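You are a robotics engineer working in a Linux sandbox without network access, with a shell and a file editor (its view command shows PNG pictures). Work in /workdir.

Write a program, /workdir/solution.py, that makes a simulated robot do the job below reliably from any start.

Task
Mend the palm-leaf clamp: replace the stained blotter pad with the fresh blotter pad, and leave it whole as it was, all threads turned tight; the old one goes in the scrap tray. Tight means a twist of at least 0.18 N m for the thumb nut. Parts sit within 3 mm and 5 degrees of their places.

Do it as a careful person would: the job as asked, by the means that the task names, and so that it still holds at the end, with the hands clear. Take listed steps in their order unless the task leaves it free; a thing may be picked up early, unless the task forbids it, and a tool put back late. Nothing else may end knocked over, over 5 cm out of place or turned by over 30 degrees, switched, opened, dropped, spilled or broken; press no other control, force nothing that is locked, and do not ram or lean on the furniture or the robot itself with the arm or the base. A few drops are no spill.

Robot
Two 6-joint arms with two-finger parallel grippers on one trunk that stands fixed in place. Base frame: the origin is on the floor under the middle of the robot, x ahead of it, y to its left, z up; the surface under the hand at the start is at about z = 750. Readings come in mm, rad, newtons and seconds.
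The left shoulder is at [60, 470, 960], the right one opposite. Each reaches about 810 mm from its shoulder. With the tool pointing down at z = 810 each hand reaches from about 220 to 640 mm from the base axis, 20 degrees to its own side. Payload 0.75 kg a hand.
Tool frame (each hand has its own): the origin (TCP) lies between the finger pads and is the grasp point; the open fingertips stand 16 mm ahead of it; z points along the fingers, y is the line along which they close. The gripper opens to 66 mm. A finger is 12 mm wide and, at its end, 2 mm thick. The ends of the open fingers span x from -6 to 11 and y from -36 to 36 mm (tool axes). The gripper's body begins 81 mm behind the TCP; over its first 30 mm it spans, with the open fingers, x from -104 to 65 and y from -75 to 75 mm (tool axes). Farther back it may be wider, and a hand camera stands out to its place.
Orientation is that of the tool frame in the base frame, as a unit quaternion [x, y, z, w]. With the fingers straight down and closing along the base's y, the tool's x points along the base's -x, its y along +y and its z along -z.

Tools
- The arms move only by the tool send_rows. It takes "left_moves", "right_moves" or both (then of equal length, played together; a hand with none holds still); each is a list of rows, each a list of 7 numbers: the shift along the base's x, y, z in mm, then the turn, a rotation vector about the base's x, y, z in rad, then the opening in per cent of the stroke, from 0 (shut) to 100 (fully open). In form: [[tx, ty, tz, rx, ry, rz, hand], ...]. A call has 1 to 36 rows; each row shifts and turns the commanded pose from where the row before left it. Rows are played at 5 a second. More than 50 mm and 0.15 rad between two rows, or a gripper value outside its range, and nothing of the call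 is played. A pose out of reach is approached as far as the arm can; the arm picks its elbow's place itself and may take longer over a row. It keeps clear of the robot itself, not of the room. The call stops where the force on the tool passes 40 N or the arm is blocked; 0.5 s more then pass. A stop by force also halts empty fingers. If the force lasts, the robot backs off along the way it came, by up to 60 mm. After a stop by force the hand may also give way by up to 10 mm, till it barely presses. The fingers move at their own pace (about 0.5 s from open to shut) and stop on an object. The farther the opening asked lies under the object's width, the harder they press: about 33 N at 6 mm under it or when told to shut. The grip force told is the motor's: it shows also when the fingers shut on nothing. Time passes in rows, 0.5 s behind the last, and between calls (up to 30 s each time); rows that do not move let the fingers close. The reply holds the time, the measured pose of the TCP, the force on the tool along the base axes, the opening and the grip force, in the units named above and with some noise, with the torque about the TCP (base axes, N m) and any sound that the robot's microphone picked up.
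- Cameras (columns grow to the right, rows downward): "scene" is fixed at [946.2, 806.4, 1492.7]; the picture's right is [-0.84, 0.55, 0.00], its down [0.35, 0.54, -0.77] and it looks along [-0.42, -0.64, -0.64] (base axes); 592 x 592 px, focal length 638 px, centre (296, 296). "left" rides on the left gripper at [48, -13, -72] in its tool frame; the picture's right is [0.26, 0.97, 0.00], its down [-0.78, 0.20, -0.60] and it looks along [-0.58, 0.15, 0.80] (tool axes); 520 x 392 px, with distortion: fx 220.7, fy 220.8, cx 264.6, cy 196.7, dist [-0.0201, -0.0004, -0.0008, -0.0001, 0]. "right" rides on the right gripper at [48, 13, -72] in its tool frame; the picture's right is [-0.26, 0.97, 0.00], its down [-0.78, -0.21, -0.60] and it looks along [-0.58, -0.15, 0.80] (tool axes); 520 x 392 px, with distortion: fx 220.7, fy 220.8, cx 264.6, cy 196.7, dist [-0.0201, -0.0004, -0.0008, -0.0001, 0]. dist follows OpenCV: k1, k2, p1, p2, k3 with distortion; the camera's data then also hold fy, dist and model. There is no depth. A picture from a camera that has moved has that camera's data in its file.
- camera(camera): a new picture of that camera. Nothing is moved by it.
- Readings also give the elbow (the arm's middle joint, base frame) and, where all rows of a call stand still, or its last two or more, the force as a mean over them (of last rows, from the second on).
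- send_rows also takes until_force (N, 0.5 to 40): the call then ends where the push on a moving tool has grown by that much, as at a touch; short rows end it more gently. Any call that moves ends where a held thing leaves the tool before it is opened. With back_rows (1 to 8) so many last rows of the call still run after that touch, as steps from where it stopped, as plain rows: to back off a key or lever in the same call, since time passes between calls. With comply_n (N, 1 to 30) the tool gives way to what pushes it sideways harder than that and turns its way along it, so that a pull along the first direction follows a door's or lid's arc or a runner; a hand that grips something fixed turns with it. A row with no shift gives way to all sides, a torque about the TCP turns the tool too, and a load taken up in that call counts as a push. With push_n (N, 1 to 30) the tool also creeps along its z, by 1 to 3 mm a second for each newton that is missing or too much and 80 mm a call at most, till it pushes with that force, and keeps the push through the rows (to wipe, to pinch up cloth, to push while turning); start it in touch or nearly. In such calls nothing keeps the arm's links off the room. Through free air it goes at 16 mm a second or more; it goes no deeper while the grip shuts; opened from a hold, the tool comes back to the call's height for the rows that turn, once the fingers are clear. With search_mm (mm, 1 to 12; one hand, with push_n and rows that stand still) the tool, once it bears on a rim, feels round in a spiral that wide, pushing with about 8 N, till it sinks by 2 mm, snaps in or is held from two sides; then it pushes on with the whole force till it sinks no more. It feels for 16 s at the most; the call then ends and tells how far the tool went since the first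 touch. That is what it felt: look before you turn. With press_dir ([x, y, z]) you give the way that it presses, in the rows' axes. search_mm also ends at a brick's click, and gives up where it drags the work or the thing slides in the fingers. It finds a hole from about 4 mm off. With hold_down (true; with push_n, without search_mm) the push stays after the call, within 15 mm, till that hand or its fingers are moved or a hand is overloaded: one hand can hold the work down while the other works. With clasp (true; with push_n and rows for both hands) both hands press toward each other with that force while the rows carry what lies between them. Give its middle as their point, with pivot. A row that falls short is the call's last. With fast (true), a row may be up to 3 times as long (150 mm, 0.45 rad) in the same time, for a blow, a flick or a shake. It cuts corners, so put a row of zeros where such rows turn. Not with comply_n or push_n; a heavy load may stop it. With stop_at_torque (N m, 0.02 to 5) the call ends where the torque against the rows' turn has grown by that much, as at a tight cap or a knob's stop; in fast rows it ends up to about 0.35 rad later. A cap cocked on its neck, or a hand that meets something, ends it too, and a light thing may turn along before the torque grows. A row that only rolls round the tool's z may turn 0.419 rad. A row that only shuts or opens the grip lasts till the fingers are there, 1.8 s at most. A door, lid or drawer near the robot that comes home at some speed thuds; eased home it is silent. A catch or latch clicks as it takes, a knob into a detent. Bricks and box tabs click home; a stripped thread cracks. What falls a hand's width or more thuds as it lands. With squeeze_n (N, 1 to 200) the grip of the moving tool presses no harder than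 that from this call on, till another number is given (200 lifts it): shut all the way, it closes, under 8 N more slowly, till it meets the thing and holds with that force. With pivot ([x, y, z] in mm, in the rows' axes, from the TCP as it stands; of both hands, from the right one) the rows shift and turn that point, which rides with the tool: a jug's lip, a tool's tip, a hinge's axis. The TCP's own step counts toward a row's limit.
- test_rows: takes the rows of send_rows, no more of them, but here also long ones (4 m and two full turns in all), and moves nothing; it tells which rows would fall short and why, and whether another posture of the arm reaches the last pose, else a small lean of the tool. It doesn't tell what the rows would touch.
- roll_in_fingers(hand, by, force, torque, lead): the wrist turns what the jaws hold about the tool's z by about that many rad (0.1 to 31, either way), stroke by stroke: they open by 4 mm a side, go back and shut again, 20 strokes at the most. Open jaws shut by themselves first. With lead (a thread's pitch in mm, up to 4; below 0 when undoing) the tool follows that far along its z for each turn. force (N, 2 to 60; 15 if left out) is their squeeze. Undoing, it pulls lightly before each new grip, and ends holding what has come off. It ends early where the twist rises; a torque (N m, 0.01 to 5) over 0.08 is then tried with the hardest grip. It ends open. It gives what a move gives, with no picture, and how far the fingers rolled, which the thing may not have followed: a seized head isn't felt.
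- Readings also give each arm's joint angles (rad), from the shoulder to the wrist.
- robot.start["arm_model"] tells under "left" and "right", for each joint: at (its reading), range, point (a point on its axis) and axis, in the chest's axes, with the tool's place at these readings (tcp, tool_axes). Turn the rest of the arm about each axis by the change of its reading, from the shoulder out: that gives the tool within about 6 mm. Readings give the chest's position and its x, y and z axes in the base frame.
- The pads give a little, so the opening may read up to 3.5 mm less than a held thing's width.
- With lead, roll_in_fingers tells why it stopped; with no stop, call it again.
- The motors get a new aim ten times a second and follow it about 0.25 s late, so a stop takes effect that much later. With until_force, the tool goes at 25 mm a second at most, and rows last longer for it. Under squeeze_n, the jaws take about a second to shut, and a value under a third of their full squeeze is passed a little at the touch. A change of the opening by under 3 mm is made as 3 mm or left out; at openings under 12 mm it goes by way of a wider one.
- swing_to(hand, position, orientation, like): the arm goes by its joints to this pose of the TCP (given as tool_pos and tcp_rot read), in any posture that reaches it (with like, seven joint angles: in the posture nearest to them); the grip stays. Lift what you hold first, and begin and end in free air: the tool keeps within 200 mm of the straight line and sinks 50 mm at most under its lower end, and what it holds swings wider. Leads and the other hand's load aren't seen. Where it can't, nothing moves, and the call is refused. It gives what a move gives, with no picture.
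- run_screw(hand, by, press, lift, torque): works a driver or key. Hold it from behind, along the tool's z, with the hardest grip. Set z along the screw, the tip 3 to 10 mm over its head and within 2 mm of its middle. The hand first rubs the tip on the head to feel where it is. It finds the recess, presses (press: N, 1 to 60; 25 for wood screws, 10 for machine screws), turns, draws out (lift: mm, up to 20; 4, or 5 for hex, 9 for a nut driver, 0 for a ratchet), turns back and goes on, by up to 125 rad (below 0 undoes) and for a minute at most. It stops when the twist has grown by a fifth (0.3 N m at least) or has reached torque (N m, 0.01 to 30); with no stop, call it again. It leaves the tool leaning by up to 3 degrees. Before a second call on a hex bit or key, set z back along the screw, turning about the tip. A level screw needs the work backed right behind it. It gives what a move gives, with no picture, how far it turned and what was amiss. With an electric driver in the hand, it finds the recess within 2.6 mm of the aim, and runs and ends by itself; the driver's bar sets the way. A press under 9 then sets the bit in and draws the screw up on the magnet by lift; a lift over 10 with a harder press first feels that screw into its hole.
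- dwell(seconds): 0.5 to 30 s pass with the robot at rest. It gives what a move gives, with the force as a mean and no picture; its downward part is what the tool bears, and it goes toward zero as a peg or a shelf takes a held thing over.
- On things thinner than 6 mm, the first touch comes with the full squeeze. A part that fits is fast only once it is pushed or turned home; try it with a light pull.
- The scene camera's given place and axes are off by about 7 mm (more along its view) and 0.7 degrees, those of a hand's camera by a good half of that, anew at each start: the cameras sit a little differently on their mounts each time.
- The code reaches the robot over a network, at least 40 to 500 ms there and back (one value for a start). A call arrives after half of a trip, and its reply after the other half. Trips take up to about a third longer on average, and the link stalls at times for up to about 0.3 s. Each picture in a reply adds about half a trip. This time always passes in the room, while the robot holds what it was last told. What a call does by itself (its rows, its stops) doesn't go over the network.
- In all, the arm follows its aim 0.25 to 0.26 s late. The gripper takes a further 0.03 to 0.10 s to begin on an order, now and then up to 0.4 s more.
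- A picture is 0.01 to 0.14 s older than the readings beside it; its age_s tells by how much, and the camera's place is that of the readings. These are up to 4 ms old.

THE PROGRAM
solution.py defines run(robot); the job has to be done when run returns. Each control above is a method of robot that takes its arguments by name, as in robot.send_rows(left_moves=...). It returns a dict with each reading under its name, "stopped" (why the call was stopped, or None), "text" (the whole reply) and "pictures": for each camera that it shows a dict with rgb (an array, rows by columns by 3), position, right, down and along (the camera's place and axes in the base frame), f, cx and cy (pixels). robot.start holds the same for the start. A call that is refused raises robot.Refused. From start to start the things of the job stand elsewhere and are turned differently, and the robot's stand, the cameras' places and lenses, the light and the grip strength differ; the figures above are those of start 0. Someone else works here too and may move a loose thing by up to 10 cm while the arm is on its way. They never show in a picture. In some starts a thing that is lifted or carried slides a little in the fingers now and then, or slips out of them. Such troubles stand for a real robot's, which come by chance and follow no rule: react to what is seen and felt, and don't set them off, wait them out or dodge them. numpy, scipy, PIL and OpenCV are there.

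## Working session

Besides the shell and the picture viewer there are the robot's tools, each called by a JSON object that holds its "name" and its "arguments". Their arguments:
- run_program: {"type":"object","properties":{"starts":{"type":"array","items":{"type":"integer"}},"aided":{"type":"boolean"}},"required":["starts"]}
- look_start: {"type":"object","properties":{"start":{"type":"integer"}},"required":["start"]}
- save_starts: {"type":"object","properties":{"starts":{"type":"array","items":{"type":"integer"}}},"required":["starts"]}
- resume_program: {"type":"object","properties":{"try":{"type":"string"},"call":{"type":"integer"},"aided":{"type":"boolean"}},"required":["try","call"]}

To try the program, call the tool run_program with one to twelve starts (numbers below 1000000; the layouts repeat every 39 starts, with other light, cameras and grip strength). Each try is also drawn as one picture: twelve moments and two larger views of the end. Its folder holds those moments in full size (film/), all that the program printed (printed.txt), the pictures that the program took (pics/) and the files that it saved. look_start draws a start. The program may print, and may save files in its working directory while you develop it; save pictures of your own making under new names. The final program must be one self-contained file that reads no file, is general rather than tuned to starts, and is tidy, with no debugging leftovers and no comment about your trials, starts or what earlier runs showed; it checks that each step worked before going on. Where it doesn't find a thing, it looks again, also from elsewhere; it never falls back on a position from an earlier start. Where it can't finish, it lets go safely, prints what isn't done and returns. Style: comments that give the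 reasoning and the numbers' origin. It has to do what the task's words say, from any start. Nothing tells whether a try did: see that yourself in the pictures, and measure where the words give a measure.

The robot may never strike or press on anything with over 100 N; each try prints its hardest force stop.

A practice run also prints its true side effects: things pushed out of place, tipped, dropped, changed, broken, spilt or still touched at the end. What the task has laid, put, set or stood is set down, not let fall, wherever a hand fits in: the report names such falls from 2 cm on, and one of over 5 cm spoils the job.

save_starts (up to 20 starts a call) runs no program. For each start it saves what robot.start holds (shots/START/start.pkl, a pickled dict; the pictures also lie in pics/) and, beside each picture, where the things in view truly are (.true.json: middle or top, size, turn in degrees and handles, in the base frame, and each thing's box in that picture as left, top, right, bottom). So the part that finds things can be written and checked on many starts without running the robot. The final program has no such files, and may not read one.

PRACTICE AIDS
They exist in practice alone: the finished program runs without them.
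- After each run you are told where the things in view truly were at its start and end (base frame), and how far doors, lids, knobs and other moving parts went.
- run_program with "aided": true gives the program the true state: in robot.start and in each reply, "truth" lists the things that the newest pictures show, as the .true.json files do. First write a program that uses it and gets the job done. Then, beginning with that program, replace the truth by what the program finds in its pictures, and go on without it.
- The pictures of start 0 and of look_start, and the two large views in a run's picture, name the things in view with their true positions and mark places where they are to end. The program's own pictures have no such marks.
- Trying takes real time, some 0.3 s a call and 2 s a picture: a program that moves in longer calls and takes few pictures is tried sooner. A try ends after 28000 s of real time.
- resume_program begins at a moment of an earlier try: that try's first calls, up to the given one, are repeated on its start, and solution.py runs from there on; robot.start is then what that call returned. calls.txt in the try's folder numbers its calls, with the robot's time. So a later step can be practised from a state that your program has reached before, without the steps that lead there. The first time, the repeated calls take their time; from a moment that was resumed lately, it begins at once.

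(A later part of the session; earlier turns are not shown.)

View /workdir/v/a.png

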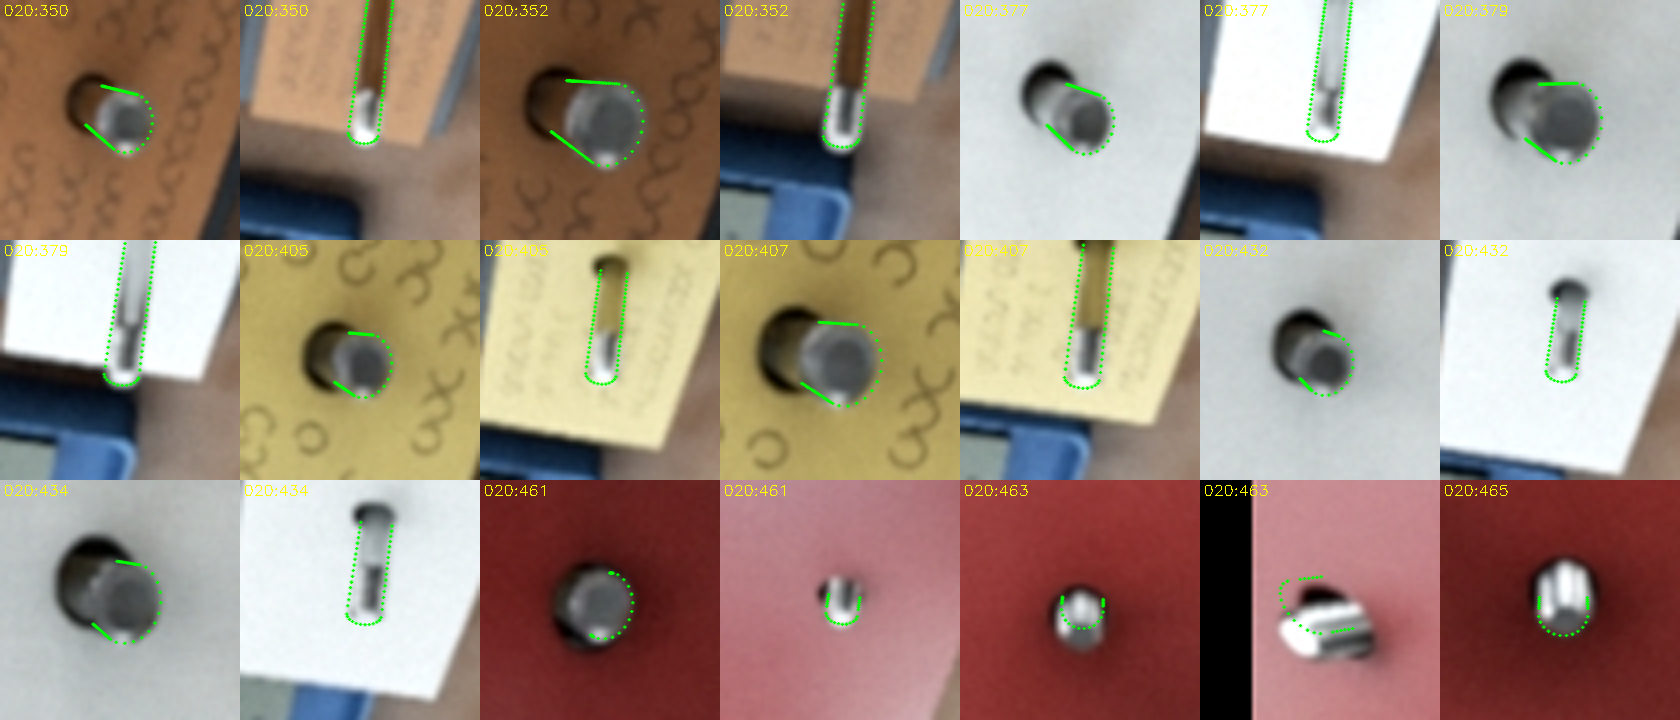

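```bash
cd /workdir && ls -la . dev && wc -l dev/p*.py
```

```text
.:
total 108
drwxr-xr-x  8 agent agent  4096 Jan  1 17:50 .
drwxr-xr-x 22 root  root   4096 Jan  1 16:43 ..
drwxr-xr-x  2 agent agent  4096 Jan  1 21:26 dev
drwxr-xr-x  2 agent agent  4096 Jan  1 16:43 pics
drwxr-xr-x 21 agent agent  4096 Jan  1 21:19 runs
drwxr-xr-x 41 agent agent  4096 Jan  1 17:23 shots
-rw-r--r--  1 agent agent 67631 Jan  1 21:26 solution.py
drwxr-xr-x  3 agent agent  4096 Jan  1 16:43 start0
drwxr-xr-x  2 agent agent  4096 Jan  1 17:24 v

dev:
total 396
drwxr-xr-x 2 agent agent   4096 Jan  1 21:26 .
drwxr-xr-x 8 agent agent   4096 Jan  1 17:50 ..
-rw-r--r-- 1 agent agent   1045 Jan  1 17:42 an2.py
-rw-r--r-- 1 agent agent 132631 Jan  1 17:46 an3.pkl
-rw-r--r-- 1 agent agent   1898 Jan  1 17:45 an3.py
-rw-r--r-- 1 agent agent    976 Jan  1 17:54 an4.py
-rw-r--r-- 1 agent agent   1323 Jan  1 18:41 an5.py
-rw-r--r-- 1 agent agent   1245 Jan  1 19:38 an6.py
-rw-r--r-- 1 agent agent   3853 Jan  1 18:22 arm1.py
-rw-r--r-- 1 agent agent   4902 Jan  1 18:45 arm2.py
-rw-r--r-- 1 agent agent   1659 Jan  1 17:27 base0.py
-rwxr-xr-x 1 agent agent    265 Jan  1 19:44 build.sh
-rw-r--r-- 1 agent agent   1388 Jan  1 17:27 e1.py
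-rw-r--r-- 1 agent agent   1729 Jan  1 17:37 e2.py
-rw-r--r-- 1 agent agent   1855 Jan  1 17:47 e3.py
-rw-r--r-- 1 agent agent   2077 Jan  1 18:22 e4.py
-rw-r--r-- 1 agent agent   1018 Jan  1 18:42 e5.py
-rw-r--r-- 1 agent agent   1998 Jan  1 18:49 e6.py
-rw-r--r-- 1 agent agent   1323 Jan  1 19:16 e7.py
-rw-r--r-- 1 agent agent   3834 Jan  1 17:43 fing.py
-rw-r--r-- 1 agent agent   5547 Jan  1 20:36 hooks.py
-rw-r--r-- 1 agent agent   1024 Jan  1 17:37 kin0.py
-rw-r--r-- 1 agent agent    844 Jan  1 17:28 mont.py
-rw-r--r-- 1 agent agent   3510 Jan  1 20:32 p1_geo.py
-rw-r--r-- 1 agent agent  21021 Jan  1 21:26 p2_vis.py
-rw-r--r-- 1 agent agent  14213 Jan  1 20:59 p3_arm.py
-rw-r--r-- 1 agent agent  23340 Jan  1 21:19 p4_job.py
-rw-r--r-- 1 agent agent    843 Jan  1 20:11 pics.py
-rw-r--r-- 1 agent agent   1036 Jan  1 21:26 pp.py
-rwxr-xr-x 1 agent agent    353 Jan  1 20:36 res.sh
-rw-r--r-- 1 agent agent   2717 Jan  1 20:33 rp.py
-rw-r--r-- 1 agent agent  62084 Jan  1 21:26 sol.py
-rw-r--r-- 1 agent agent    805 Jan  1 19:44 t1.py
-rw-r--r-- 1 agent agent   2032 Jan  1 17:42 vis0.py
-rw-r--r-- 1 agent agent   4772 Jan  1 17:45 vis1.py
-rw-r--r-- 1 agent agent    852 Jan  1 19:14 z1.py
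  113 dev/p1_geo.py
  397 dev/p2_vis.py
  278 dev/p3_arm.py
  490 dev/p4_job.py
   13 dev/pics.py
   17 dev/pp.py
 1308 total
```

```bash
cd /workdir && cat dev/p1_geo.py dev/p2_vis.py
```

```text
"""Mend the palm-leaf clamp: swap its stained blotter pad for the fresh one.

The two thumb nuts come off, the plates above the stained pad go onto a pile, the
stained pad goes into the scrap tray, and the clamp is built up again round the
fresh pad.  What only the other arm can reach is passed on by way of the table.

Two things make this hard.  The hand is not where the motors say, so every grip
and every fit is aimed with the hand's own camera, by fitting the known shape of
the thing to the edges in the picture.  And the joints are soft and sticky, so the
commands are led by a model of sag and friction that is learnt as the arm moves.

Lengths are in mm and angles in rad; poses are 4 x 4 matrices in the base frame.
"""
import cv2
import numpy as np
from scipy.spatial.transform import Rotation

TABLE = 750.0

# The clamp: a bed with two posts, on which plates with two holes are stacked.
LENGTH = 250.0              # of every plate
BED = (290.0, 70.0, 15.0)
POST_AT = 65.0              # posts and holes lie this far either side of the middle
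POST_TOP = 93.0             # over the table
POST_RADIUS, POST_FLAT = 3.0, 2.2     # radii of a post and of its top within the chamfer
HOLE_RADIUS = 4.2
NUT_RADIUS, NUT_HEIGHT, BORE_RADIUS = 13.8, 16.0, 2.8
PITCH = 1.0                 # of the thread
THREAD_TURNS = 5.5          # from tight to free
TRAY = (290.0, 100.0, 22.0)
TRAY_FLOOR = 4.0

# The hand and the arm.
STROKE = 66.0               # the gripper's full opening
TIP = 16.6                  # the fingertips stand this far ahead of the TCP
WRIST = 199.7               # from the wrist's centre to the TCP
FULL_REACH = 596.0          # shoulder to wrist; at 606 the elbow is straight
EASY_REACH = 578.0          # beyond this the nearly straight arm is hard to steer
UP = np.array([0.0, 0.0, 1.0])


class Mishap(Exception):
    """A step went wrong in a way that is worth another go."""


class Failure(Exception):
    """The job can't be finished."""


# ---------------------------------------------------------------- geometry

def rot(vector):
    return cv2.Rodrigues(np.array(vector, float))[0]


def rotvec(R):
    return Rotation.from_matrix(R).as_rotvec()


def pose(R=np.eye(3), p=(0, 0, 0)):
    T = np.eye(4)
    T[:3, :3], T[:3, 3] = R, p
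    return T


def inverse(T):
    return pose(T[:3, :3].T, -T[:3, :3].T @ T[:3, 3])


def apply(T, points):
    return np.asarray(points, float) @ T[:3, :3].T + T[:3, 3]


def twist(x):
    return pose(rot(x[3:]), x[:3])


def untwist(T):
    return np.r_[T[:3, 3], rotvec(T[:3, :3])]


def flat(x, y, z, yaw):
    return pose(rot(yaw * UP), (x, y, z))


def yaw_of(T):
    return np.arctan2(T[1, 0], T[0, 0])


def raised(T, height):
    return pose(p=height * UP) @ T


def between(A, B, share):
    turn = rotvec(B[:3, :3] @ A[:3, :3].T)
    return pose(rot(share * turn) @ A[:3, :3], A[:3, 3] + share * (B[:3, 3] - A[:3, 3]))


def apart(A, B):
    """Distance and angle between two poses."""
    return np.linalg.norm(A[:3, 3] - B[:3, 3]), np.linalg.norm(rotvec(A[:3, :3].T @ B[:3, :3]))


def hand_pose(point, heading, lean=0.0, ahead=0.0):
    """The hand pointing down, its camera looking toward heading and its fingers leaning that
    way.  They close level, across the heading; point lies on their axis, ahead of the TCP."""
    R = rot(heading * UP) @ np.diag([-1.0, 1.0, -1.0]) @ rot([0, -lean, 0])
    return pose(R, point - ahead * R[:, 2])


def ramp(x, zero, one):
    return np.clip((x - zero) / (one - zero), 0, 1)


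# ---------------------------------------------------------------- shapes

class Shape:
    """Points along a thing's edges with their directions, and the boxes that can hide them.
    The origin is the middle of the underside, and x runs along the thing."""

    def __init__(self):
        self.lines, self.boxes = [], []

    def line(self, a, b, weight=1.0, spacing=4.0):
        a, b = np.array(a, float), np.array(b, float)
        length = np.linalg.norm(b - a)
        along = (b - a) / length
        steps = np.linspace(3, length - 3, max(2, int(length / spacing)))[:, None]    # corners are blurred
        self.lines.append((a + steps * along, np.tile(along, (len(steps), 1)), weight))

    def circle(self, centre, radius, count, weight=1.0, start=0.0, span=2 * np.pi):
        angle = start + (np.arange(count) + 0.5) * span / count
        cos, sin, zero = np.cos(angle), np.sin(angle), np.zeros(count)
        self.lines.append((centre + radius * np.c_[cos, sin, zero], np.c_[-sin, cos, zero], weight))

    def rectangle(self, length, width, z, weight=1.0):
        corners = np.array([(-1, -1), (1, -1), (1, 1), (-1, 1), (-1, -1)]) * (length / 2, width / 2)
        for k in range(4):
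            self.line((*corners[k], z), (*corners[k + 1], z), weight, 2.5 if k % 2 else 5.0)

    def box(self, length, width, low, high, x=0.0):
        self.boxes.append((np.array([x - length / 2, -width / 2, low]), np.array([x + length / 2, width / 2, high])))

    def seen_from(self, eye):
        """Points, directions, weights and line numbers of what the boxes don't hide."""
        points, along = (np.vstack([line[k] for line in self.lines]) for k in (0, 1))
        number = np.concatenate([[k] * len(line[0]) for k, line in enumerate(self.lines)])
        weight = np.array([line[2] for line in self.lines])[number]
        ray = eye - points
        ray[np.abs(ray) < 1e-9] = 1e-9
        seen = np.ones(len(points), bool)
        for low, high in self.boxes:
            a, b = (low + 0.05 - points) / ray, (high - 0.05 - points) / ray
            enter, leave = np.minimum(a, b).max(1), np.maximum(a, b).min(1)
            seen &= (leave <= np.maximum(enter, 0)) | (enter >= 1)
        return points[seen], along[seen], weight[seen], number[seen]


class Thing:
    """A box-shaped thing that is told from the others by its colour."""

    def __init__(self, name, colour, length, width, height):
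        self.name, self.colour = name, colour
        self.length, self.width, self.height = length, width, height
        self.pose = None        # where it was last seen
        self.rest = TABLE       # the height of what it lies on

    def face(self):
        """Colour, length, width, foot and top of the part that it is found by."""
        return self.colour, self.length, self.width, 0.0, self.height

    def outline(self, eye):
        """The border of that part's colour, anticlockwise: a side that faces the eye ends at its foot."""
        _, length, width, foot, top = self.face()
        shape = Shape()
        corners = np.array([(-1, -1), (1, -1), (1, 1), (-1, 1), (-1, -1)]) * (length / 2, width / 2)
        for a, b in zip(corners, corners[1:]):
            middle = (a + b) / 2
            z = foot if (eye[:2] - middle) @ middle > 0 else top
            shape.line((*a, z), (*b, z), spacing=3.0 if a[0] == b[0] else 6.0)
        return shape

    def shape(self, eye):
        shape = Shape()
        shape.rectangle(self.length, self.width, self.height)
        shape.rectangle(self.length, self.width, 0.0, 0.3)     # the foot is soft with shadow
        shape.box(self.length, self.width, 0.0, self.height)
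        return shape

    def corners(self):
        return np.array([(x * self.length / 2, y * self.width / 2, z * self.height)
                         for x in (-1, 1) for y in (-1, 1) for z in (0, 1)])


class Plate(Thing):
    def __init__(self, name, colour, width, height):
        super().__init__(name, colour, LENGTH, width, height)

    def shape(self, eye):
        shape = super().shape(eye)
        for x in (-POST_AT, POST_AT):
            shape.circle((x, 0, self.height), HOLE_RADIUS, 12)
        return shape


class Nut(Thing):
    def __init__(self, name, post):
        super().__init__(name, "yellow", 2 * NUT_RADIUS, 2 * NUT_RADIUS, NUT_HEIGHT)
        self.post = post        # where its post stands along the clamp

    def outline(self, eye):
        shape = Shape()
        shape.circle((0, 0, NUT_HEIGHT), NUT_RADIUS, 48)        # only the top is yellow; the rim mirrors
        return shape

    def shape(self, eye):
        shape = self.outline(eye)
        shape.circle((0, 0, NUT_HEIGHT), BORE_RADIUS, 12)
        return shape


class Clamp(Thing):
    def __init__(self, plates, nuts):
        super().__init__("clamp", None, BED[0], BED[1], POST_TOP + NUT_HEIGHT)
        self.plates, self.nuts = plates, nuts       # what is on it now, from the bed up

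    def top(self):
        return BED[2] + sum(plate.height for plate in self.plates)

    def face(self):
        plate = self.plates[-1]
        return plate.colour, LENGTH, plate.width, self.top() - plate.height, self.top()

    def shape(self, eye):
        # The plates have play on the posts; the top one's edges are the surest to be seen.
        shape = Shape()
        shape.rectangle(BED[0], BED[1], BED[2], 0.4)
        shape.rectangle(BED[0], BED[1], 0.0, 0.2)
        shape.box(BED[0], BED[1], 0.0, BED[2])
        z = BED[2]
        for plate in self.plates:
            if z == BED[2] or plate.width > self.plates[0].width:
                shape.rectangle(LENGTH, plate.width, z, 0.4)
            shape.rectangle(LENGTH, plate.width, z + plate.height, 1.0 if plate is self.plates[-1] else 0.4)
            shape.box(LENGTH, plate.width, z, z + plate.height)
            z += plate.height
        for nut in self.nuts:
            shape.box(nut.length, nut.width, z, z + NUT_HEIGHT + THREAD_TURNS * PITCH, nut.post)
        for x in self.bare_posts():
            shape.circle((x, 0, z), HOLE_RADIUS, 24)
            shape.box(1.7 * POST_RADIUS, 1.7 * POST_RADIUS, z, POST_TOP, x)
        return shape

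    def bare_posts(self):
        return [x for x in (-POST_AT, POST_AT) if all(nut.post != x for nut in self.nuts)]

    def post_outline(self, x, eye):
        """Two lines across the view of the post, and the far side of its chamfer."""
        shape, across = Shape(), np.cross(UP, eye - (x, 0, 0))
        shape.circle((x, 0, POST_TOP - 0.6), POST_RADIUS, 12, start=np.arctan2(across[1], across[0]), span=np.pi)
        for side in POST_RADIUS * np.outer((-1, 1), across / np.linalg.norm(across)):
            shape.line(side + (x, 0, self.top() - 2), side + (x, 0, POST_TOP + 1), spacing=1.5)
        return shape


# ---------------------------------------------------------------- pictures

# Colours are told by the logarithms r = ln(R / G), b = ln(B / G) and v = mean ln(RGB), of
# which r and b barely change with the light.  Each limit lies between the colour's own
# values and those of the wooden table (r = 0.21, b = -0.18, v = 4.8).
COLOURS = {
    "red": lambda r, b, v: ramp(r + b, 0.1, 0.3) * ramp(r, 0.1, 0.2),
    "white": lambda r, b, v: ramp(b - r, -0.22, -0.1) * ramp(b - r, 0.35, 0.2) * ramp(v, 4.5, 4.9),
    "blue": lambda r, b, v: ramp(b - r, 0.15, 0.35) * ramp(v, 3.4, 3.8),
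    "yellow": lambda r, b, v: ramp(-b - r, 0.12, 0.28) * ramp(v, 3.6, 4.0),
    "green": lambda r, b, v: ramp(r, 0.08, -0.02) * ramp(b - r, 0.4, 0.28) * ramp(v, 5.3, 5.0) * ramp(v, 3.4, 3.8),
    "wood": lambda r, b, v: ramp(r - b, 0.14, 0.24) * ramp(np.abs(r + b), 0.25, 0.15) * ramp(v, 3.7, 4.0),
}

# One finger in the tool frame, with y counted from its inner face: the three edges that the
# hand's camera sees (tip, back and outer) and the corners of all that it hides.
FINGER_EDGES = [((7.0, 0, TIP), (0.4, 0, TIP), 8),
                ((-1.9, 0.33, 13.3), (-22.6, 5.94, -43.3), 20),
                ((9.46, 3.43, 13.8), (16.42, 18.16, -20.7), 20)]
FINGER_HULL = np.array([(8.9, 0, TIP), (-0.7, 0, TIP), (-25, 6.6, -50), (-40, 10, -70), (-40, 60, -70),
                        (25, 60, -40), (22, 22, -22), (18.3, 22.1, -25), (8.9, 2.2, TIP)])


class View:
    """One picture of a hand's camera.  Points are given in the camera's frame."""

    def __init__(self, picture, joints, gap):
        self.joints, self.gap = joints, gap
        self.rgb = picture["rgb"].astype("f4")
        self.focus = np.array([picture["f"], picture.get("fy", picture["f"])])
        self.centre = np.array([picture["cx"], picture["cy"]])
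        self.lens = picture.get("dist", np.zeros(5))
        log = np.log(cv2.GaussianBlur(self.rgb, (0, 0), 0.8) + 10)
        self.logs = log[..., 0] - log[..., 1], log[..., 2] - log[..., 1], log.mean(2)
        self.clear = np.pad(np.ones(np.subtract(log.shape[:2], 6), "u1"), 3)

    def colour(self, name):
        return COLOURS[name](*self.logs).astype("f4")

    def project(self, points):
        x, y = np.moveaxis(points[..., :2] / np.maximum(points[..., 2:], 1e-3), -1, 0)
        k1, k2, p1, p2, _ = self.lens
        r2 = np.minimum(x * x + y * y, 4)       # the lens model folds back far outside the picture
        gain = 1 + k1 * r2 + k2 * r2 * r2
        bent = np.stack([x * gain + 2 * p1 * x * y + p2 * (r2 + 2 * x * x),
                         y * gain + 2 * p2 * x * y + p1 * (r2 + 2 * y * y)], -1)
        return np.clip(bent * self.focus + self.centre, -3000, 3000)

    def cover(self, points):
        """Leave out the part of the picture that these points span."""
        hull = cv2.convexHull(self.project(points[points[:, 2] > 2]).round().astype("i4"))
        cv2.fillConvexPoly(self.clear, hull, 0)
        cv2.polylines(self.clear, [hull], True, 0, 7)

    def sample(self, image, pixels, how=cv2.INTER_LINEAR):
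        grid = pixels.reshape(len(pixels), -1, 2).astype("f4")
        values = cv2.remap(image, grid, None, how, borderMode=cv2.BORDER_REPLICATE)
        return values.reshape(pixels.shape[:-1] + image.shape[2:])

    def shows(self, points):
        return (points[..., 2] > 15) & (self.sample(self.clear, self.project(points), cv2.INTER_NEAREST) > 0)

    def from_above(self, colour, camera, xs, ys, z):
        """A map of the level plane at z: +1 where it has the colour, -1 where not, 0 where unseen."""
        x, y = np.meshgrid(xs, ys)
        points = apply(inverse(camera), np.dstack([x, y, np.full_like(x, z)]))
        return (2 * self.sample(self.colour(colour), self.project(points)) - 1) * self.shows(points)

    def edges(self, image, pixels, normals, reach, falling):
        """Offset along each normal, to a fraction of a pixel, and strength of the best edge near by."""
        steps = np.arange(-reach - 1.5, reach + 1.51, 0.5)
        sideways = np.array([-1, 0, 1.0])[:, None] * (normals[:, ::-1] * (-1, 1))[:, None, None]
        grid = pixels[:, None, None] + steps[:, None, None] * normals[:, None, None] + sideways
        profile = self.sample(image, grid, cv2.INTER_CUBIC).mean(2)
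        slope = (profile[:, :-4] - profile[:, 4:]) / 2
        slope = np.maximum(slope, 0) if falling else np.linalg.norm(slope, axis=2)
        before, here, after, steps = slope[:, :-2], slope[:, 1:-1], slope[:, 2:], steps[3:-3]
        peaks = here * ((here >= before) & (here >= after))
        best = np.argmax(peaks * (1 - 0.5 * (steps / reach) ** 2), 1)
        rows = np.arange(len(best))
        a, b, c = before[rows, best], here[rows, best], after[rows, best]
        return steps[best] + 0.25 * np.clip((a - c) / np.minimum(a - 2 * b + c, -1e-6), -1, 1), peaks[rows, best]


def fit(view, shape_from, place, x, prior, image, reaches, falling=False):
    """Move the numbers x until the shape, put into the camera's frame by place(x), lies on the
    picture's edges.  prior is the inverse covariance of x about zero.  With falling, only edges
    count where the image drops toward the outside.  Gives x, its inverse covariance, and the
    number and the share of the shape's points that met an edge."""
    information, met, share = prior, 0, 0.0
    for reach in reaches:
        T = place(x)
        eye = inverse(T)[:3, 3]
        points, along, weight, number = shape_from(eye).seen_from(eye)
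        seen = view.shows(apply(T, points))
        if seen.sum() < 12:
            return x, prior, 0, 0.0
        points, along, weight, number = points[seen], along[seen], weight[seen], number[seen]
        pixels = view.project(apply(T, points))
        tangents = view.project(apply(T, points + 0.1 * along)) - pixels
        normals = tangents[:, ::-1] * (-1, 1) / (np.linalg.norm(tangents, axis=1)[:, None] + 1e-12)
        # Two lines under 3 pixels apart blur into each other.
        pairs = np.abs(pixels[:, None] - pixels).sum(2) + 1e3 * (number[:, None] == number)
        weight = weight * np.where(pairs.min(1) < 3, 0.1, 1.0)
        offset, strength = view.edges(image, pixels, normals, reach, falling)
        sharp = np.clip(strength / (0.2 if falling else 12.0), 0, 1) ** 2
        found = pixels + offset[:, None] * normals

        def misses(x):
            return ((view.project(apply(place(x), points)) - found) * normals).sum(1)

        miss = misses(x)
        J = np.array([(misses(x + 1e-5 * unit) - miss) / 1e-5 for unit in np.eye(len(x))]).T
        for scale in (0.6, 0.4, 0.3, 0.25):     # stray edges are weighed down step by step
            w = weight * sharp / (1 + (miss / (scale * reach)) ** 2) ** 2
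            information = J.T @ (J * w[:, None]) + prior
            step = -np.linalg.solve(information, J.T @ (w * miss) + prior @ x)
            x, miss = x + step, miss + J @ step
        good = (np.abs(miss) < (2.0 if falling else 1.0)) & (sharp > 0.1)
        met, share = good.sum(), weight[good].sum() / weight.sum()
    return x, information, met, share


def match(view, thing, place, x, prior, expected=None):
    """Fit first to the border of the thing's colour, which can't be mistaken from far off, then
    to all its edges, which are exact but lie close together.  The last six numbers of x are the
    thing's own.  A long thing's far end hardly tells where it lies lengthwise, and the near hole
    draws the fit in from 2 mm only, so several starts are tried, also from the expected x."""
    colour = cv2.GaussianBlur(view.colour(thing.face()[0]), (0, 0), 0.7)
    x, _, _, border = fit(view, thing.outline, place, x, prior / 4, colour, (24, 12, 6, 4), True)
    fits = []
    for shift in [0] if isinstance(thing, Nut) else [0, -3, 3, -6, 6]:
        for start in [x] if expected is None else [x, expected]:
            fits.append(fit(view, thing.shape, place, start + shift * np.eye(len(x))[-6], prior, view.rgb, (4, 3, 2, 2)))
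        if max(share for *_, share in fits) > 0.95:
            break
    x, information, met, share = max(fits, key=lambda f: f[2] - f[0] @ prior @ f[0] / 2)
    return x, information, met, min(share, border + 0.35)


def contrast(view, image, T, shape, offsets):
    """For each offset, the contrast along the shape's lines; as a root, so that a faint edge
    all along outweighs a glint."""
    points, along, _, _ = shape.seen_from(inverse(T)[:3, 3])
    if view.shows(apply(T, points)).mean() < 0.7:
        return -np.linalg.norm(offsets, axis=1)
    tangents = view.project(apply(T, points + 0.1 * along)) - view.project(apply(T, points))
    normals = tangents[:, ::-1] * (-1, 1) / np.linalg.norm(tangents, axis=1)[:, None]
    pixels = view.project(apply(T, points + offsets[:, None]))
    step = np.atleast_3d(view.sample(image, pixels + normals) - view.sample(image, pixels - normals))
    return np.sqrt(np.linalg.norm(step, axis=2)).mean(1)


def on_posts(view, camera, clamp):
    """The clamp's pose, moved so that its posts lie where the picture shows them: the plates,
    which give most of its edges, have 1.3 mm of play.  The far post only tells the turn."""
    T = inverse(camera) @ clamp.pose
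    eye = inverse(T)[:3, 3]
    x, *others = sorted(clamp.bare_posts(), key=lambda x: abs(x - eye[0]))
    steps = np.linspace(-3, 3, 61)
    grid = np.array([(dx, dy, 0) for dx in steps for dy in steps])
    if np.hypot(eye[0] - x, eye[1]) < 0.4 * (eye[2] - POST_TOP):
        # End on, it shows the two rims of its chamfer; an even grey within tells them from the hole's rim.
        rims = Shape()
        rims.circle((x, 0, POST_TOP), POST_FLAT, 20)
        rims.circle((x, 0, POST_TOP - 1), POST_RADIUS + 0.2, 20)
        within = grid[np.linalg.norm(grid, axis=1) < 0.7 * POST_FLAT][::17] + (x, 0, POST_TOP)
        uneven = view.sample(view.rgb, view.project(apply(T, within + grid[:, None]))).std(1)
        score = contrast(view, view.rgb, T, rims, grid) - np.sqrt(np.linalg.norm(uneven, axis=1))
    else:       # aslant it glints, and only its want of colour gives a clean outline
        score = contrast(view, np.minimum(view.logs[0], 0.6), T, clamp.post_outline(x, eye), grid)
    near, turn = grid[score.argmax()], 0.0
    if others and POST_TOP - clamp.top() > 10:
        line = np.outer(steps, (0, 1, 0)) + (near[0], 0, 0)
        far = line[contrast(view, view.rgb, T, clamp.post_outline(others[0], eye), line).argmax()]
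        turn = (far[1] - near[1]) / (others[0] - x)
    return clamp.pose @ flat(x + near[0], near[1], 0, turn) @ pose(p=(-x, 0, 0))


def candidates(view, camera, thing, around, radius, yaws):
    """The three likeliest poses within the radius where a patch of the thing's colour and size lies flat."""
    colour, length, width, _, top = thing.face()
    cell = 1.0 if length < 50 else 2.0
    half = int((length / 2 + 14) / cell)
    steps = cell * np.arange(-half - int(radius / cell), half + int(radius / cell) + 1)
    seen = view.from_above(colour, camera, around[0] + steps, around[1] + steps, thing.rest + top).astype("f4")
    x, y = np.meshgrid(*[cell * np.arange(-half, half + 1)] * 2)
    inner = steps[half:-half]
    scores = []
    for yaw in yaws:
        along, across = x * np.cos(yaw) + y * np.sin(yaw), y * np.cos(yaw) - x * np.sin(yaw)
        beyond = np.maximum(np.abs(along) - length / 2, np.abs(across) - width / 2)
        if isinstance(thing, Nut):
            beyond = np.hypot(x, y) - NUT_RADIUS
        inside, border = beyond < 0, (beyond > 2) & (beyond < 10)
        # A perfect patch scores 1.6; a wide sheet of the same colour only 0.4.
        pattern = (inside / inside.sum() - 0.6 * border / border.sum()).astype("f4")
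        scores.append(cv2.matchTemplate(seen, pattern, cv2.TM_CCORR))
    score = np.max(scores, 0) - 0.05 * np.hypot(*np.meshgrid(inner, inner)) / radius
    poses = []
    for _ in range(3):
        row, column = np.unravel_index(score.argmax(), score.shape)
        if score[row, column] < 0.3:
            break
        yaw = yaws[np.argmax([layer[row, column] for layer in scores])]
        poses.append(flat(around[0] + inner[column], around[1] + inner[row], thing.rest, yaw))
        score[np.hypot(*np.meshgrid(inner - inner[column], inner - inner[row])) < 0.3 * length + 15] = 0
    return poses


def find_mount(views, nominal):
    """The camera's true pose in the tool frame, from where the black fingers stand in its pictures."""
    def mount(x):
        return pose(p=x[:3]) @ nominal @ pose(rot(x[3:]))

    prior = np.diag(1 / np.repeat([3.5, 0.004], 3) ** 2)      # how far the mounts are said to be off
    x = np.zeros(6)
    for reach in (24, 18, 12, 6, 3, 2.5):
        sightings, T = [], inverse(mount(x))
        for view in views:
            grey = view.rgb.mean(2)
            # From far off the logarithm favours the step out of black over brighter edges behind.
            image, least = (np.log(grey + 40), 0.05) if reach > 3 else (grey, 5.0)
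            for side in (-1, 1):
                inside = view.project(apply(T, (2, side * (view.gap / 2 + 5), -10)))
                for a, b, count in FINGER_EDGES:
                    points = (np.linspace(a, b, count) + (0, view.gap / 2, 0)) * (1, side, 1)
                    pixels = view.project(apply(T, points))
                    normals = np.gradient(pixels, axis=0)[:, ::-1] * (-1, 1)
                    normals *= (np.sign(((inside - pixels) * normals).sum(1)) / np.linalg.norm(normals, axis=1))[:, None]
                    offset, strength = view.edges(image, pixels, normals, reach, True)
                    keep = strength > least
                    sightings.append((points[keep], (pixels + offset[:, None] * normals)[keep], normals[keep]))
        points, found, normals = (np.vstack(part) for part in zip(*sightings))

        def misses(x):
            return ((views[0].project(apply(inverse(mount(x)), points)) - found) * normals).sum(1)

        for _ in range(4):
            miss = misses(x)
            J = np.array([(misses(x + 1e-5 * unit) - miss) / 1e-5 for unit in np.eye(6)]).T
            w = 4 / (1 + (6 * miss / reach) ** 2)
            x = x - np.linalg.solve(J.T @ (J * w[:, None]) + prior, J.T @ (w * miss) + prior @ x)
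    return mount(x)
```

```bash
cd /workdir && cat dev/p3_arm.py
```

```text
# ---------------------------------------------------------------- one arm

JOINTS = [0, 1, 3, 4, 5, 6]     # the third joint in the readings never moves
# What a joint lags behind its command: by gravity, and by friction against its motion.
SAG = np.array([0.0, 0.016, 0.006, 0.002, 0.002, -0.005])
FRICTION = np.array([0.002, 0.013, 0.007, 0.0035, 0.005, 0.003])


def camera_pose(picture):
    axes = np.array([picture["right"], picture["down"], picture["along"]]).T
    return pose(Rotation.from_matrix(axes).as_matrix(), picture["position"])


class Arm:
    """Poses given to and by an arm are true ones: its readings, put right by what its camera saw."""

    def __init__(self, robot, name):
        self.robot, self.name = robot, name
        self.side = 1 if name == "left" else -1
        self.heading = -self.side * np.pi / 2       # its camera looks toward the other arm
        self.reply = start = robot.start
        model, chest = start["arm_model"][name], np.array(start["chest position"])
        axes = np.array(model["axis"])[JOINTS]
        self.axes = axes / np.linalg.norm(axes, axis=1)[:, None]
        self.points = np.array(model["point"])[JOINTS] + chest
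        self.zero = np.array(model["at"])[JOINTS]
        self.home = pose(Rotation.from_matrix(np.array(model["tool_axes"]).T).as_matrix(), model["tcp"] + chest)
        self.shoulder = self.points[1]
        self.given_mount = self.mount = inverse(self.home) @ camera_pose(start["pictures"][name])
        self.error = np.zeros(6)                    # true joint angles less the read ones
        self.doubt = np.eye(6) * 0.04 ** 2          # their covariance, with that of self.watched if any
        self.watched = None
        self.looked_from = self.home
        self.sag = SAG.copy()
        self.drag = np.zeros(6)                     # which way each joint last moved, -1 to 1
        self.goal = self.zero                       # where the last sweep should have ended
        self.command = self.home
        self.adrift = True                          # self.command is only roughly known
        self.opening = STROKE
        self.held, self.hold = None, None           # the thing in the fingers and its pose in the tool frame

    # ---- kinematics

    def forward(self, joints, jacobian=False):
        T, axes, points = np.eye(4), [], []
        for axis, point, angle in zip(self.axes, self.points, joints - self.zero):
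            axes.append(T[:3, :3] @ axis)
            points.append(apply(T, point))
            R = rot(axis * angle)
            T = T @ pose(R, point - R @ point)
        T = T @ self.home
        if jacobian:
            return T, np.vstack([np.cross(axes, T[:3, 3] - np.array(points)).T, np.array(axes).T])
        return T

    def stretch(self, T):
        return np.linalg.norm(T[:3, 3] - WRIST * T[:3, 2] - self.shoulder)

    def solve(self, T, joints, limit=FULL_REACH):
        """Joint angles near the given ones for the pose, which is drawn in if it lies too far out."""
        arm = T[:3, 3] - WRIST * T[:3, 2] - self.shoulder
        T = pose(p=arm * min(0.0, limit / np.linalg.norm(arm) - 1)) @ T
        for _ in range(40):
            now, J = self.forward(joints, True)
            step = np.linalg.solve(J, np.r_[T[:3, 3] - now[:3, 3], rotvec(T[:3, :3] @ now[:3, :3].T)])
            size = np.abs(step).max()
            joints = joints + step * min(1.0, 0.3 / (size + 1e-12))
            if size < 1e-5:
                break
        return joints

    def reading(self):
        return pose(Rotation.from_quat(self.reply[self.name + "_tcp_rot"]).as_matrix(), self.reply[self.name + "_tool_pos"])

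    def read_joints(self, T=None):
        """The joint readings are rounded to 0.6 mm at the hand, so they are refined from the pose."""
        rounded = np.array(self.reply[self.name + "_joint angles"])[JOINTS]
        return self.solve(self.reading() if T is None else T, rounded, np.inf)

    def joints(self):
        return self.read_joints() + self.error

    def tool(self):
        return self.forward(self.joints())

    def gap(self):
        return self.reply[self.name + "_finger_gap"]

    def leaning(self, point, heading, ahead, most=0.7, reach=EASY_REACH):
        """The most upright hand pose at the point that is in easy reach, or None."""
        for lean in np.arange(0, most + 1e-6, 0.002):
            T = hand_pose(point, heading, lean, ahead)
            if self.stretch(T) <= reach:
                return T
        return None

    # ---- motion

    def send(self, poses, may_stop=False, **options):
        """Play commanded poses, one row each unless a row would be too long.  Tells whether it was stopped."""
        rows = []
        for T in poses:
            shift, turn = T[:3, 3] - self.command[:3, 3], rotvec(T[:3, :3] @ self.command[:3, :3].T)
            rolls = np.linalg.norm(shift) < 0.01 and np.linalg.norm(np.cross(turn, T[:3, 2])) < 1e-4
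            count = int(max(np.linalg.norm(shift) / 48, np.linalg.norm(turn) / (0.41 if rolls else 0.145))) + 1
            rows += [[*(shift / count).tolist(), *(turn / count).tolist(), 100 * self.opening / STROKE]] * count
            self.command = T
        for first in range(0, len(rows), 36):
            self.reply = self.robot.send_rows(**{self.name + "_moves": rows[first:first + 36]}, **options)
            if self.reply["stopped"]:
                self.command, self.adrift = self.reading(), True
                if not may_stop:
                    raise Mishap(f"the {self.name} arm was stopped: {self.reply['stopped']}")
                return True
        return False

    def follow(self, path, learn=1.0, **options):
        """Go through true joint angles.  Each command leads its joint by the sag and the friction;
        in free air (learn) what is left over at the end corrects the sag."""
        last, run, poses = self.joints(), np.zeros(6), []
        for joints in path:
            step, last = joints - last, joints
            run = np.where(step * run >= 0, run + step, step)
            self.drag = np.clip(self.drag + step / 0.002, -1, 1)
            poses.append(self.forward(joints - self.error - self.sag + FRICTION * self.drag))
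        stopped = self.send(poses, **options)
        if not stopped:     # a joint that went under 0.009 rad one way may still be stuck
            self.sag += learn * np.clip(self.joints() - last, -0.015, 0.015) * (np.abs(run) > 0.009)
        return stopped

    def path(self, poses, step, joints=None):
        """Joint angles along straight lines through the poses."""
        joints = self.joints() if joints is None else joints
        path, A = [], self.forward(joints)
        for B in poses:
            distance, angle = apart(A, B)
            count = int(max(distance / step, angle / 0.125)) + 1
            for k in range(1, count + 1):
                joints = self.solve(between(A, B, k / count), joints)
                path.append(joints)
            A = B
        return path

    def move(self, *poses, step=30.0, **options):
        return self.follow(self.path(poses, step), **options)

    def rise(self, height, step=5.0):
        self.move(raised(self.tool(), height), step=step, learn=0.0)

    def come_down(self, T, further=0.0):
        """Back off upward, come down to the pose and go further down without a halt.  Every joint
        arrives from the same side each time, so the miss repeats and can be learnt away."""
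        joints = self.solve(T, self.joints())
        rate = np.linalg.solve(self.forward(joints, True)[1], [0, 0, -1.0, 0, 0, 0])
        way = np.where(np.abs(rate) > 4e-4, np.sign(rate), 1.0)
        back = way * np.maximum(12 * np.abs(rate), [0.008, 0.014, 0.014, 0.012, 0.012, 0.012])
        path = [joints - share * back for share in (1.3, 1.3, 1.3, 1.0, 0.7, 0.45, 0.2, 0.0)]
        if further:
            path += self.path([raised(T, -further)], 3.0, joints)
        self.follow(path, learn=0.0 if further else 0.7)
        return self.tool()[:3, 3] - raised(T, -further)[:3, 3]

    def aim(self, T, within):
        """Come down to the pose until the arm hits it."""
        for _ in range(6):
            miss = self.come_down(T)
            if np.hypot(*miss[:2]) < within and abs(miss[2]) < 1.5:
                break

    def sweep(self, poses, **options):
        """Turn on the spot, from the first pose through the others.  Joints that have nothing to do in
        this are left in the middle of their friction, where they neither creep nor push the work."""
        path = [self.joints()]
        for T in poses:
            path.append(self.solve(T, path[-1]))
        self.goal, commands = path[-1], []
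        for before, joints in zip(path[1:], path[2:]):
            self.drag = np.sign(joints - before) * (np.abs(joints - before) > 5e-4)
            commands.append(self.forward(joints - self.error - self.sag + FRICTION * self.drag))
        return self.send(commands, **options)

    def trim(self):
        """After a sweep with open fingers: learn from where the joints came to rest."""
        self.sag += 0.5 * np.clip(self.joints() - self.goal, -0.008, 0.008)

    def relax(self):
        """Take the lead for friction out of the command, or the joints creep on."""
        self.drag *= 0.3
        self.send([self.forward(self.read_joints() - self.sag + FRICTION * self.drag)])

    def swing(self, T):
        """Only a swing, which needs free air, sets the commanded pose to a known one."""
        T = self.forward(self.solve(T, self.joints()) - self.error - self.sag)
        self.reply = self.robot.swing_to(hand=self.name, position=T[:3, 3].tolist(),
                                         orientation=Rotation.from_matrix(T[:3, :3]).as_quat().tolist())
        self.command, self.adrift = T, False

    def fingers(self, opening):
        self.opening = float(np.clip(opening, 0, STROKE))
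        self.send([self.command])

    def grip(self, thing):
        """Shut on the thing with the full force, which comes 6 mm under its width."""
        self.fingers(thing.width - 11)
        if not self.grips(thing):
            raise Mishap(f"the fingers shut to {self.gap():.1f} mm instead of on the {thing.name}")

    def grips(self, thing):
        return thing.width - 4.5 < self.gap() < thing.width + 2     # the pads give up to 3.5 mm

    # ---- sight

    def view(self, picture=None):
        picture = picture or self.robot.camera(camera=self.name)["pictures"][self.name]
        view = View(picture, self.read_joints(camera_pose(picture) @ inverse(self.given_mount)), self.gap())
        for side in (-1, 1):
            view.cover(apply(inverse(self.mount), (FINGER_HULL + (0, view.gap / 2, 0)) * (1, side, 1)))
        return view

    def camera(self, view):
        return self.forward(view.joints + self.error) @ self.mount

    def locate(self, thing, radius=15.0, turned=0.12, still=False, view=None, around=None):
        """Look for the thing within the radius of where it was.  That it lies flat at a known
        height also tells how the hand truly stands, and if it has lain still since it was
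        last seen, so does its shift in the picture: a Kalman filter on joint errors and pose."""
        view = view or self.view()
        if self.held:
            corners = self.held.corners()
            view.cover(apply(inverse(self.mount) @ self.hold, np.linspace(corners[:4], corners[4:], 30).reshape(-1, 3)))
        here = self.forward(view.joints)
        distance, angle = apart(here, self.looked_from)
        # The errors change with the posture, by about 0.001 rad over 100 mm or a quarter turn.
        doubt = np.zeros((12, 12))
        doubt[:6, :6] = self.doubt[:6, :6]
        doubt[6:, 6:] = np.diag([20, 20, 4.0 if isinstance(thing, Nut) else 0.1, 0.001, 0.001, 0.2]) ** 2
        if still and self.watched is thing:
            doubt = self.doubt.copy()
        elif still:     # the other arm saw it, and this one takes over that arm's measure of the table
            doubt[6:, 6:] = np.diag([2, 2, 0.1, 0.001, 0.001, 0.01]) ** 2
        doubt[:6, :6] += np.eye(6) * 0.001 ** 2 * (0.2 + distance / 100 + angle / 1.5)
        yaw = np.pi / 2 if thing.pose is None else yaw_of(thing.pose)
        count = 0 if isinstance(thing, Nut) else int(turned / 0.06)
        around = thing.pose[:2, 3] if around is None else around
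        guesses = candidates(view, self.camera(view), thing, around, radius, yaw + 0.06 * np.arange(-count, count + 1))
        for guess in guesses + [thing.pose] * (thing.pose is not None):     # a mostly hidden thing gives no patch
            origin = thing.pose if still else guess

            def place(x):
                return inverse(self.forward(view.joints + self.error + x[:6]) @ self.mount) @ origin @ twist(x[6:])

            x = np.r_[np.zeros(6), untwist(inverse(origin) @ guess)]
            expected = None if thing.pose is None else np.r_[np.zeros(6), untwist(inverse(origin) @ thing.pose)]
            x, information, met, share = match(view, thing, place, x, np.linalg.inv(doubt), expected)
            if share > 0.72 and met >= 25:
                T = origin @ twist(x[6:])
                thing.pose = flat(T[0, 3], T[1, 3], T[2, 3], yaw_of(T))
                self.error = self.error + x[:6]
                self.doubt, self.watched, self.looked_from = np.linalg.inv(information), thing, here
                return True
        return False

    def check_hold(self):
        """See how the held thing sits in the fingers; it may slide in them, and pitch about the pads."""
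        thing = self.held
        if not self.grips(thing):
            raise Mishap(f"the {thing.name} has left the fingers")
        spread = [6, 6, 2, 0.02, 0.02, 0.001] if isinstance(thing, Nut) else [10, 1.5, 3, 0.02, 0.08, 0.015]
        x, _, met, share = match(self.view(), thing, lambda x: inverse(self.mount) @ self.hold @ twist(x),
                                 np.zeros(6), np.diag(1 / np.array(spread) ** 2), np.zeros(6))
        if share < 0.6 or met < 20:
            raise Mishap(f"the {thing.name} isn't seen in the fingers")
        self.hold = self.hold @ twist(x)

    def held_pose(self):
        return self.tool() @ self.hold
```

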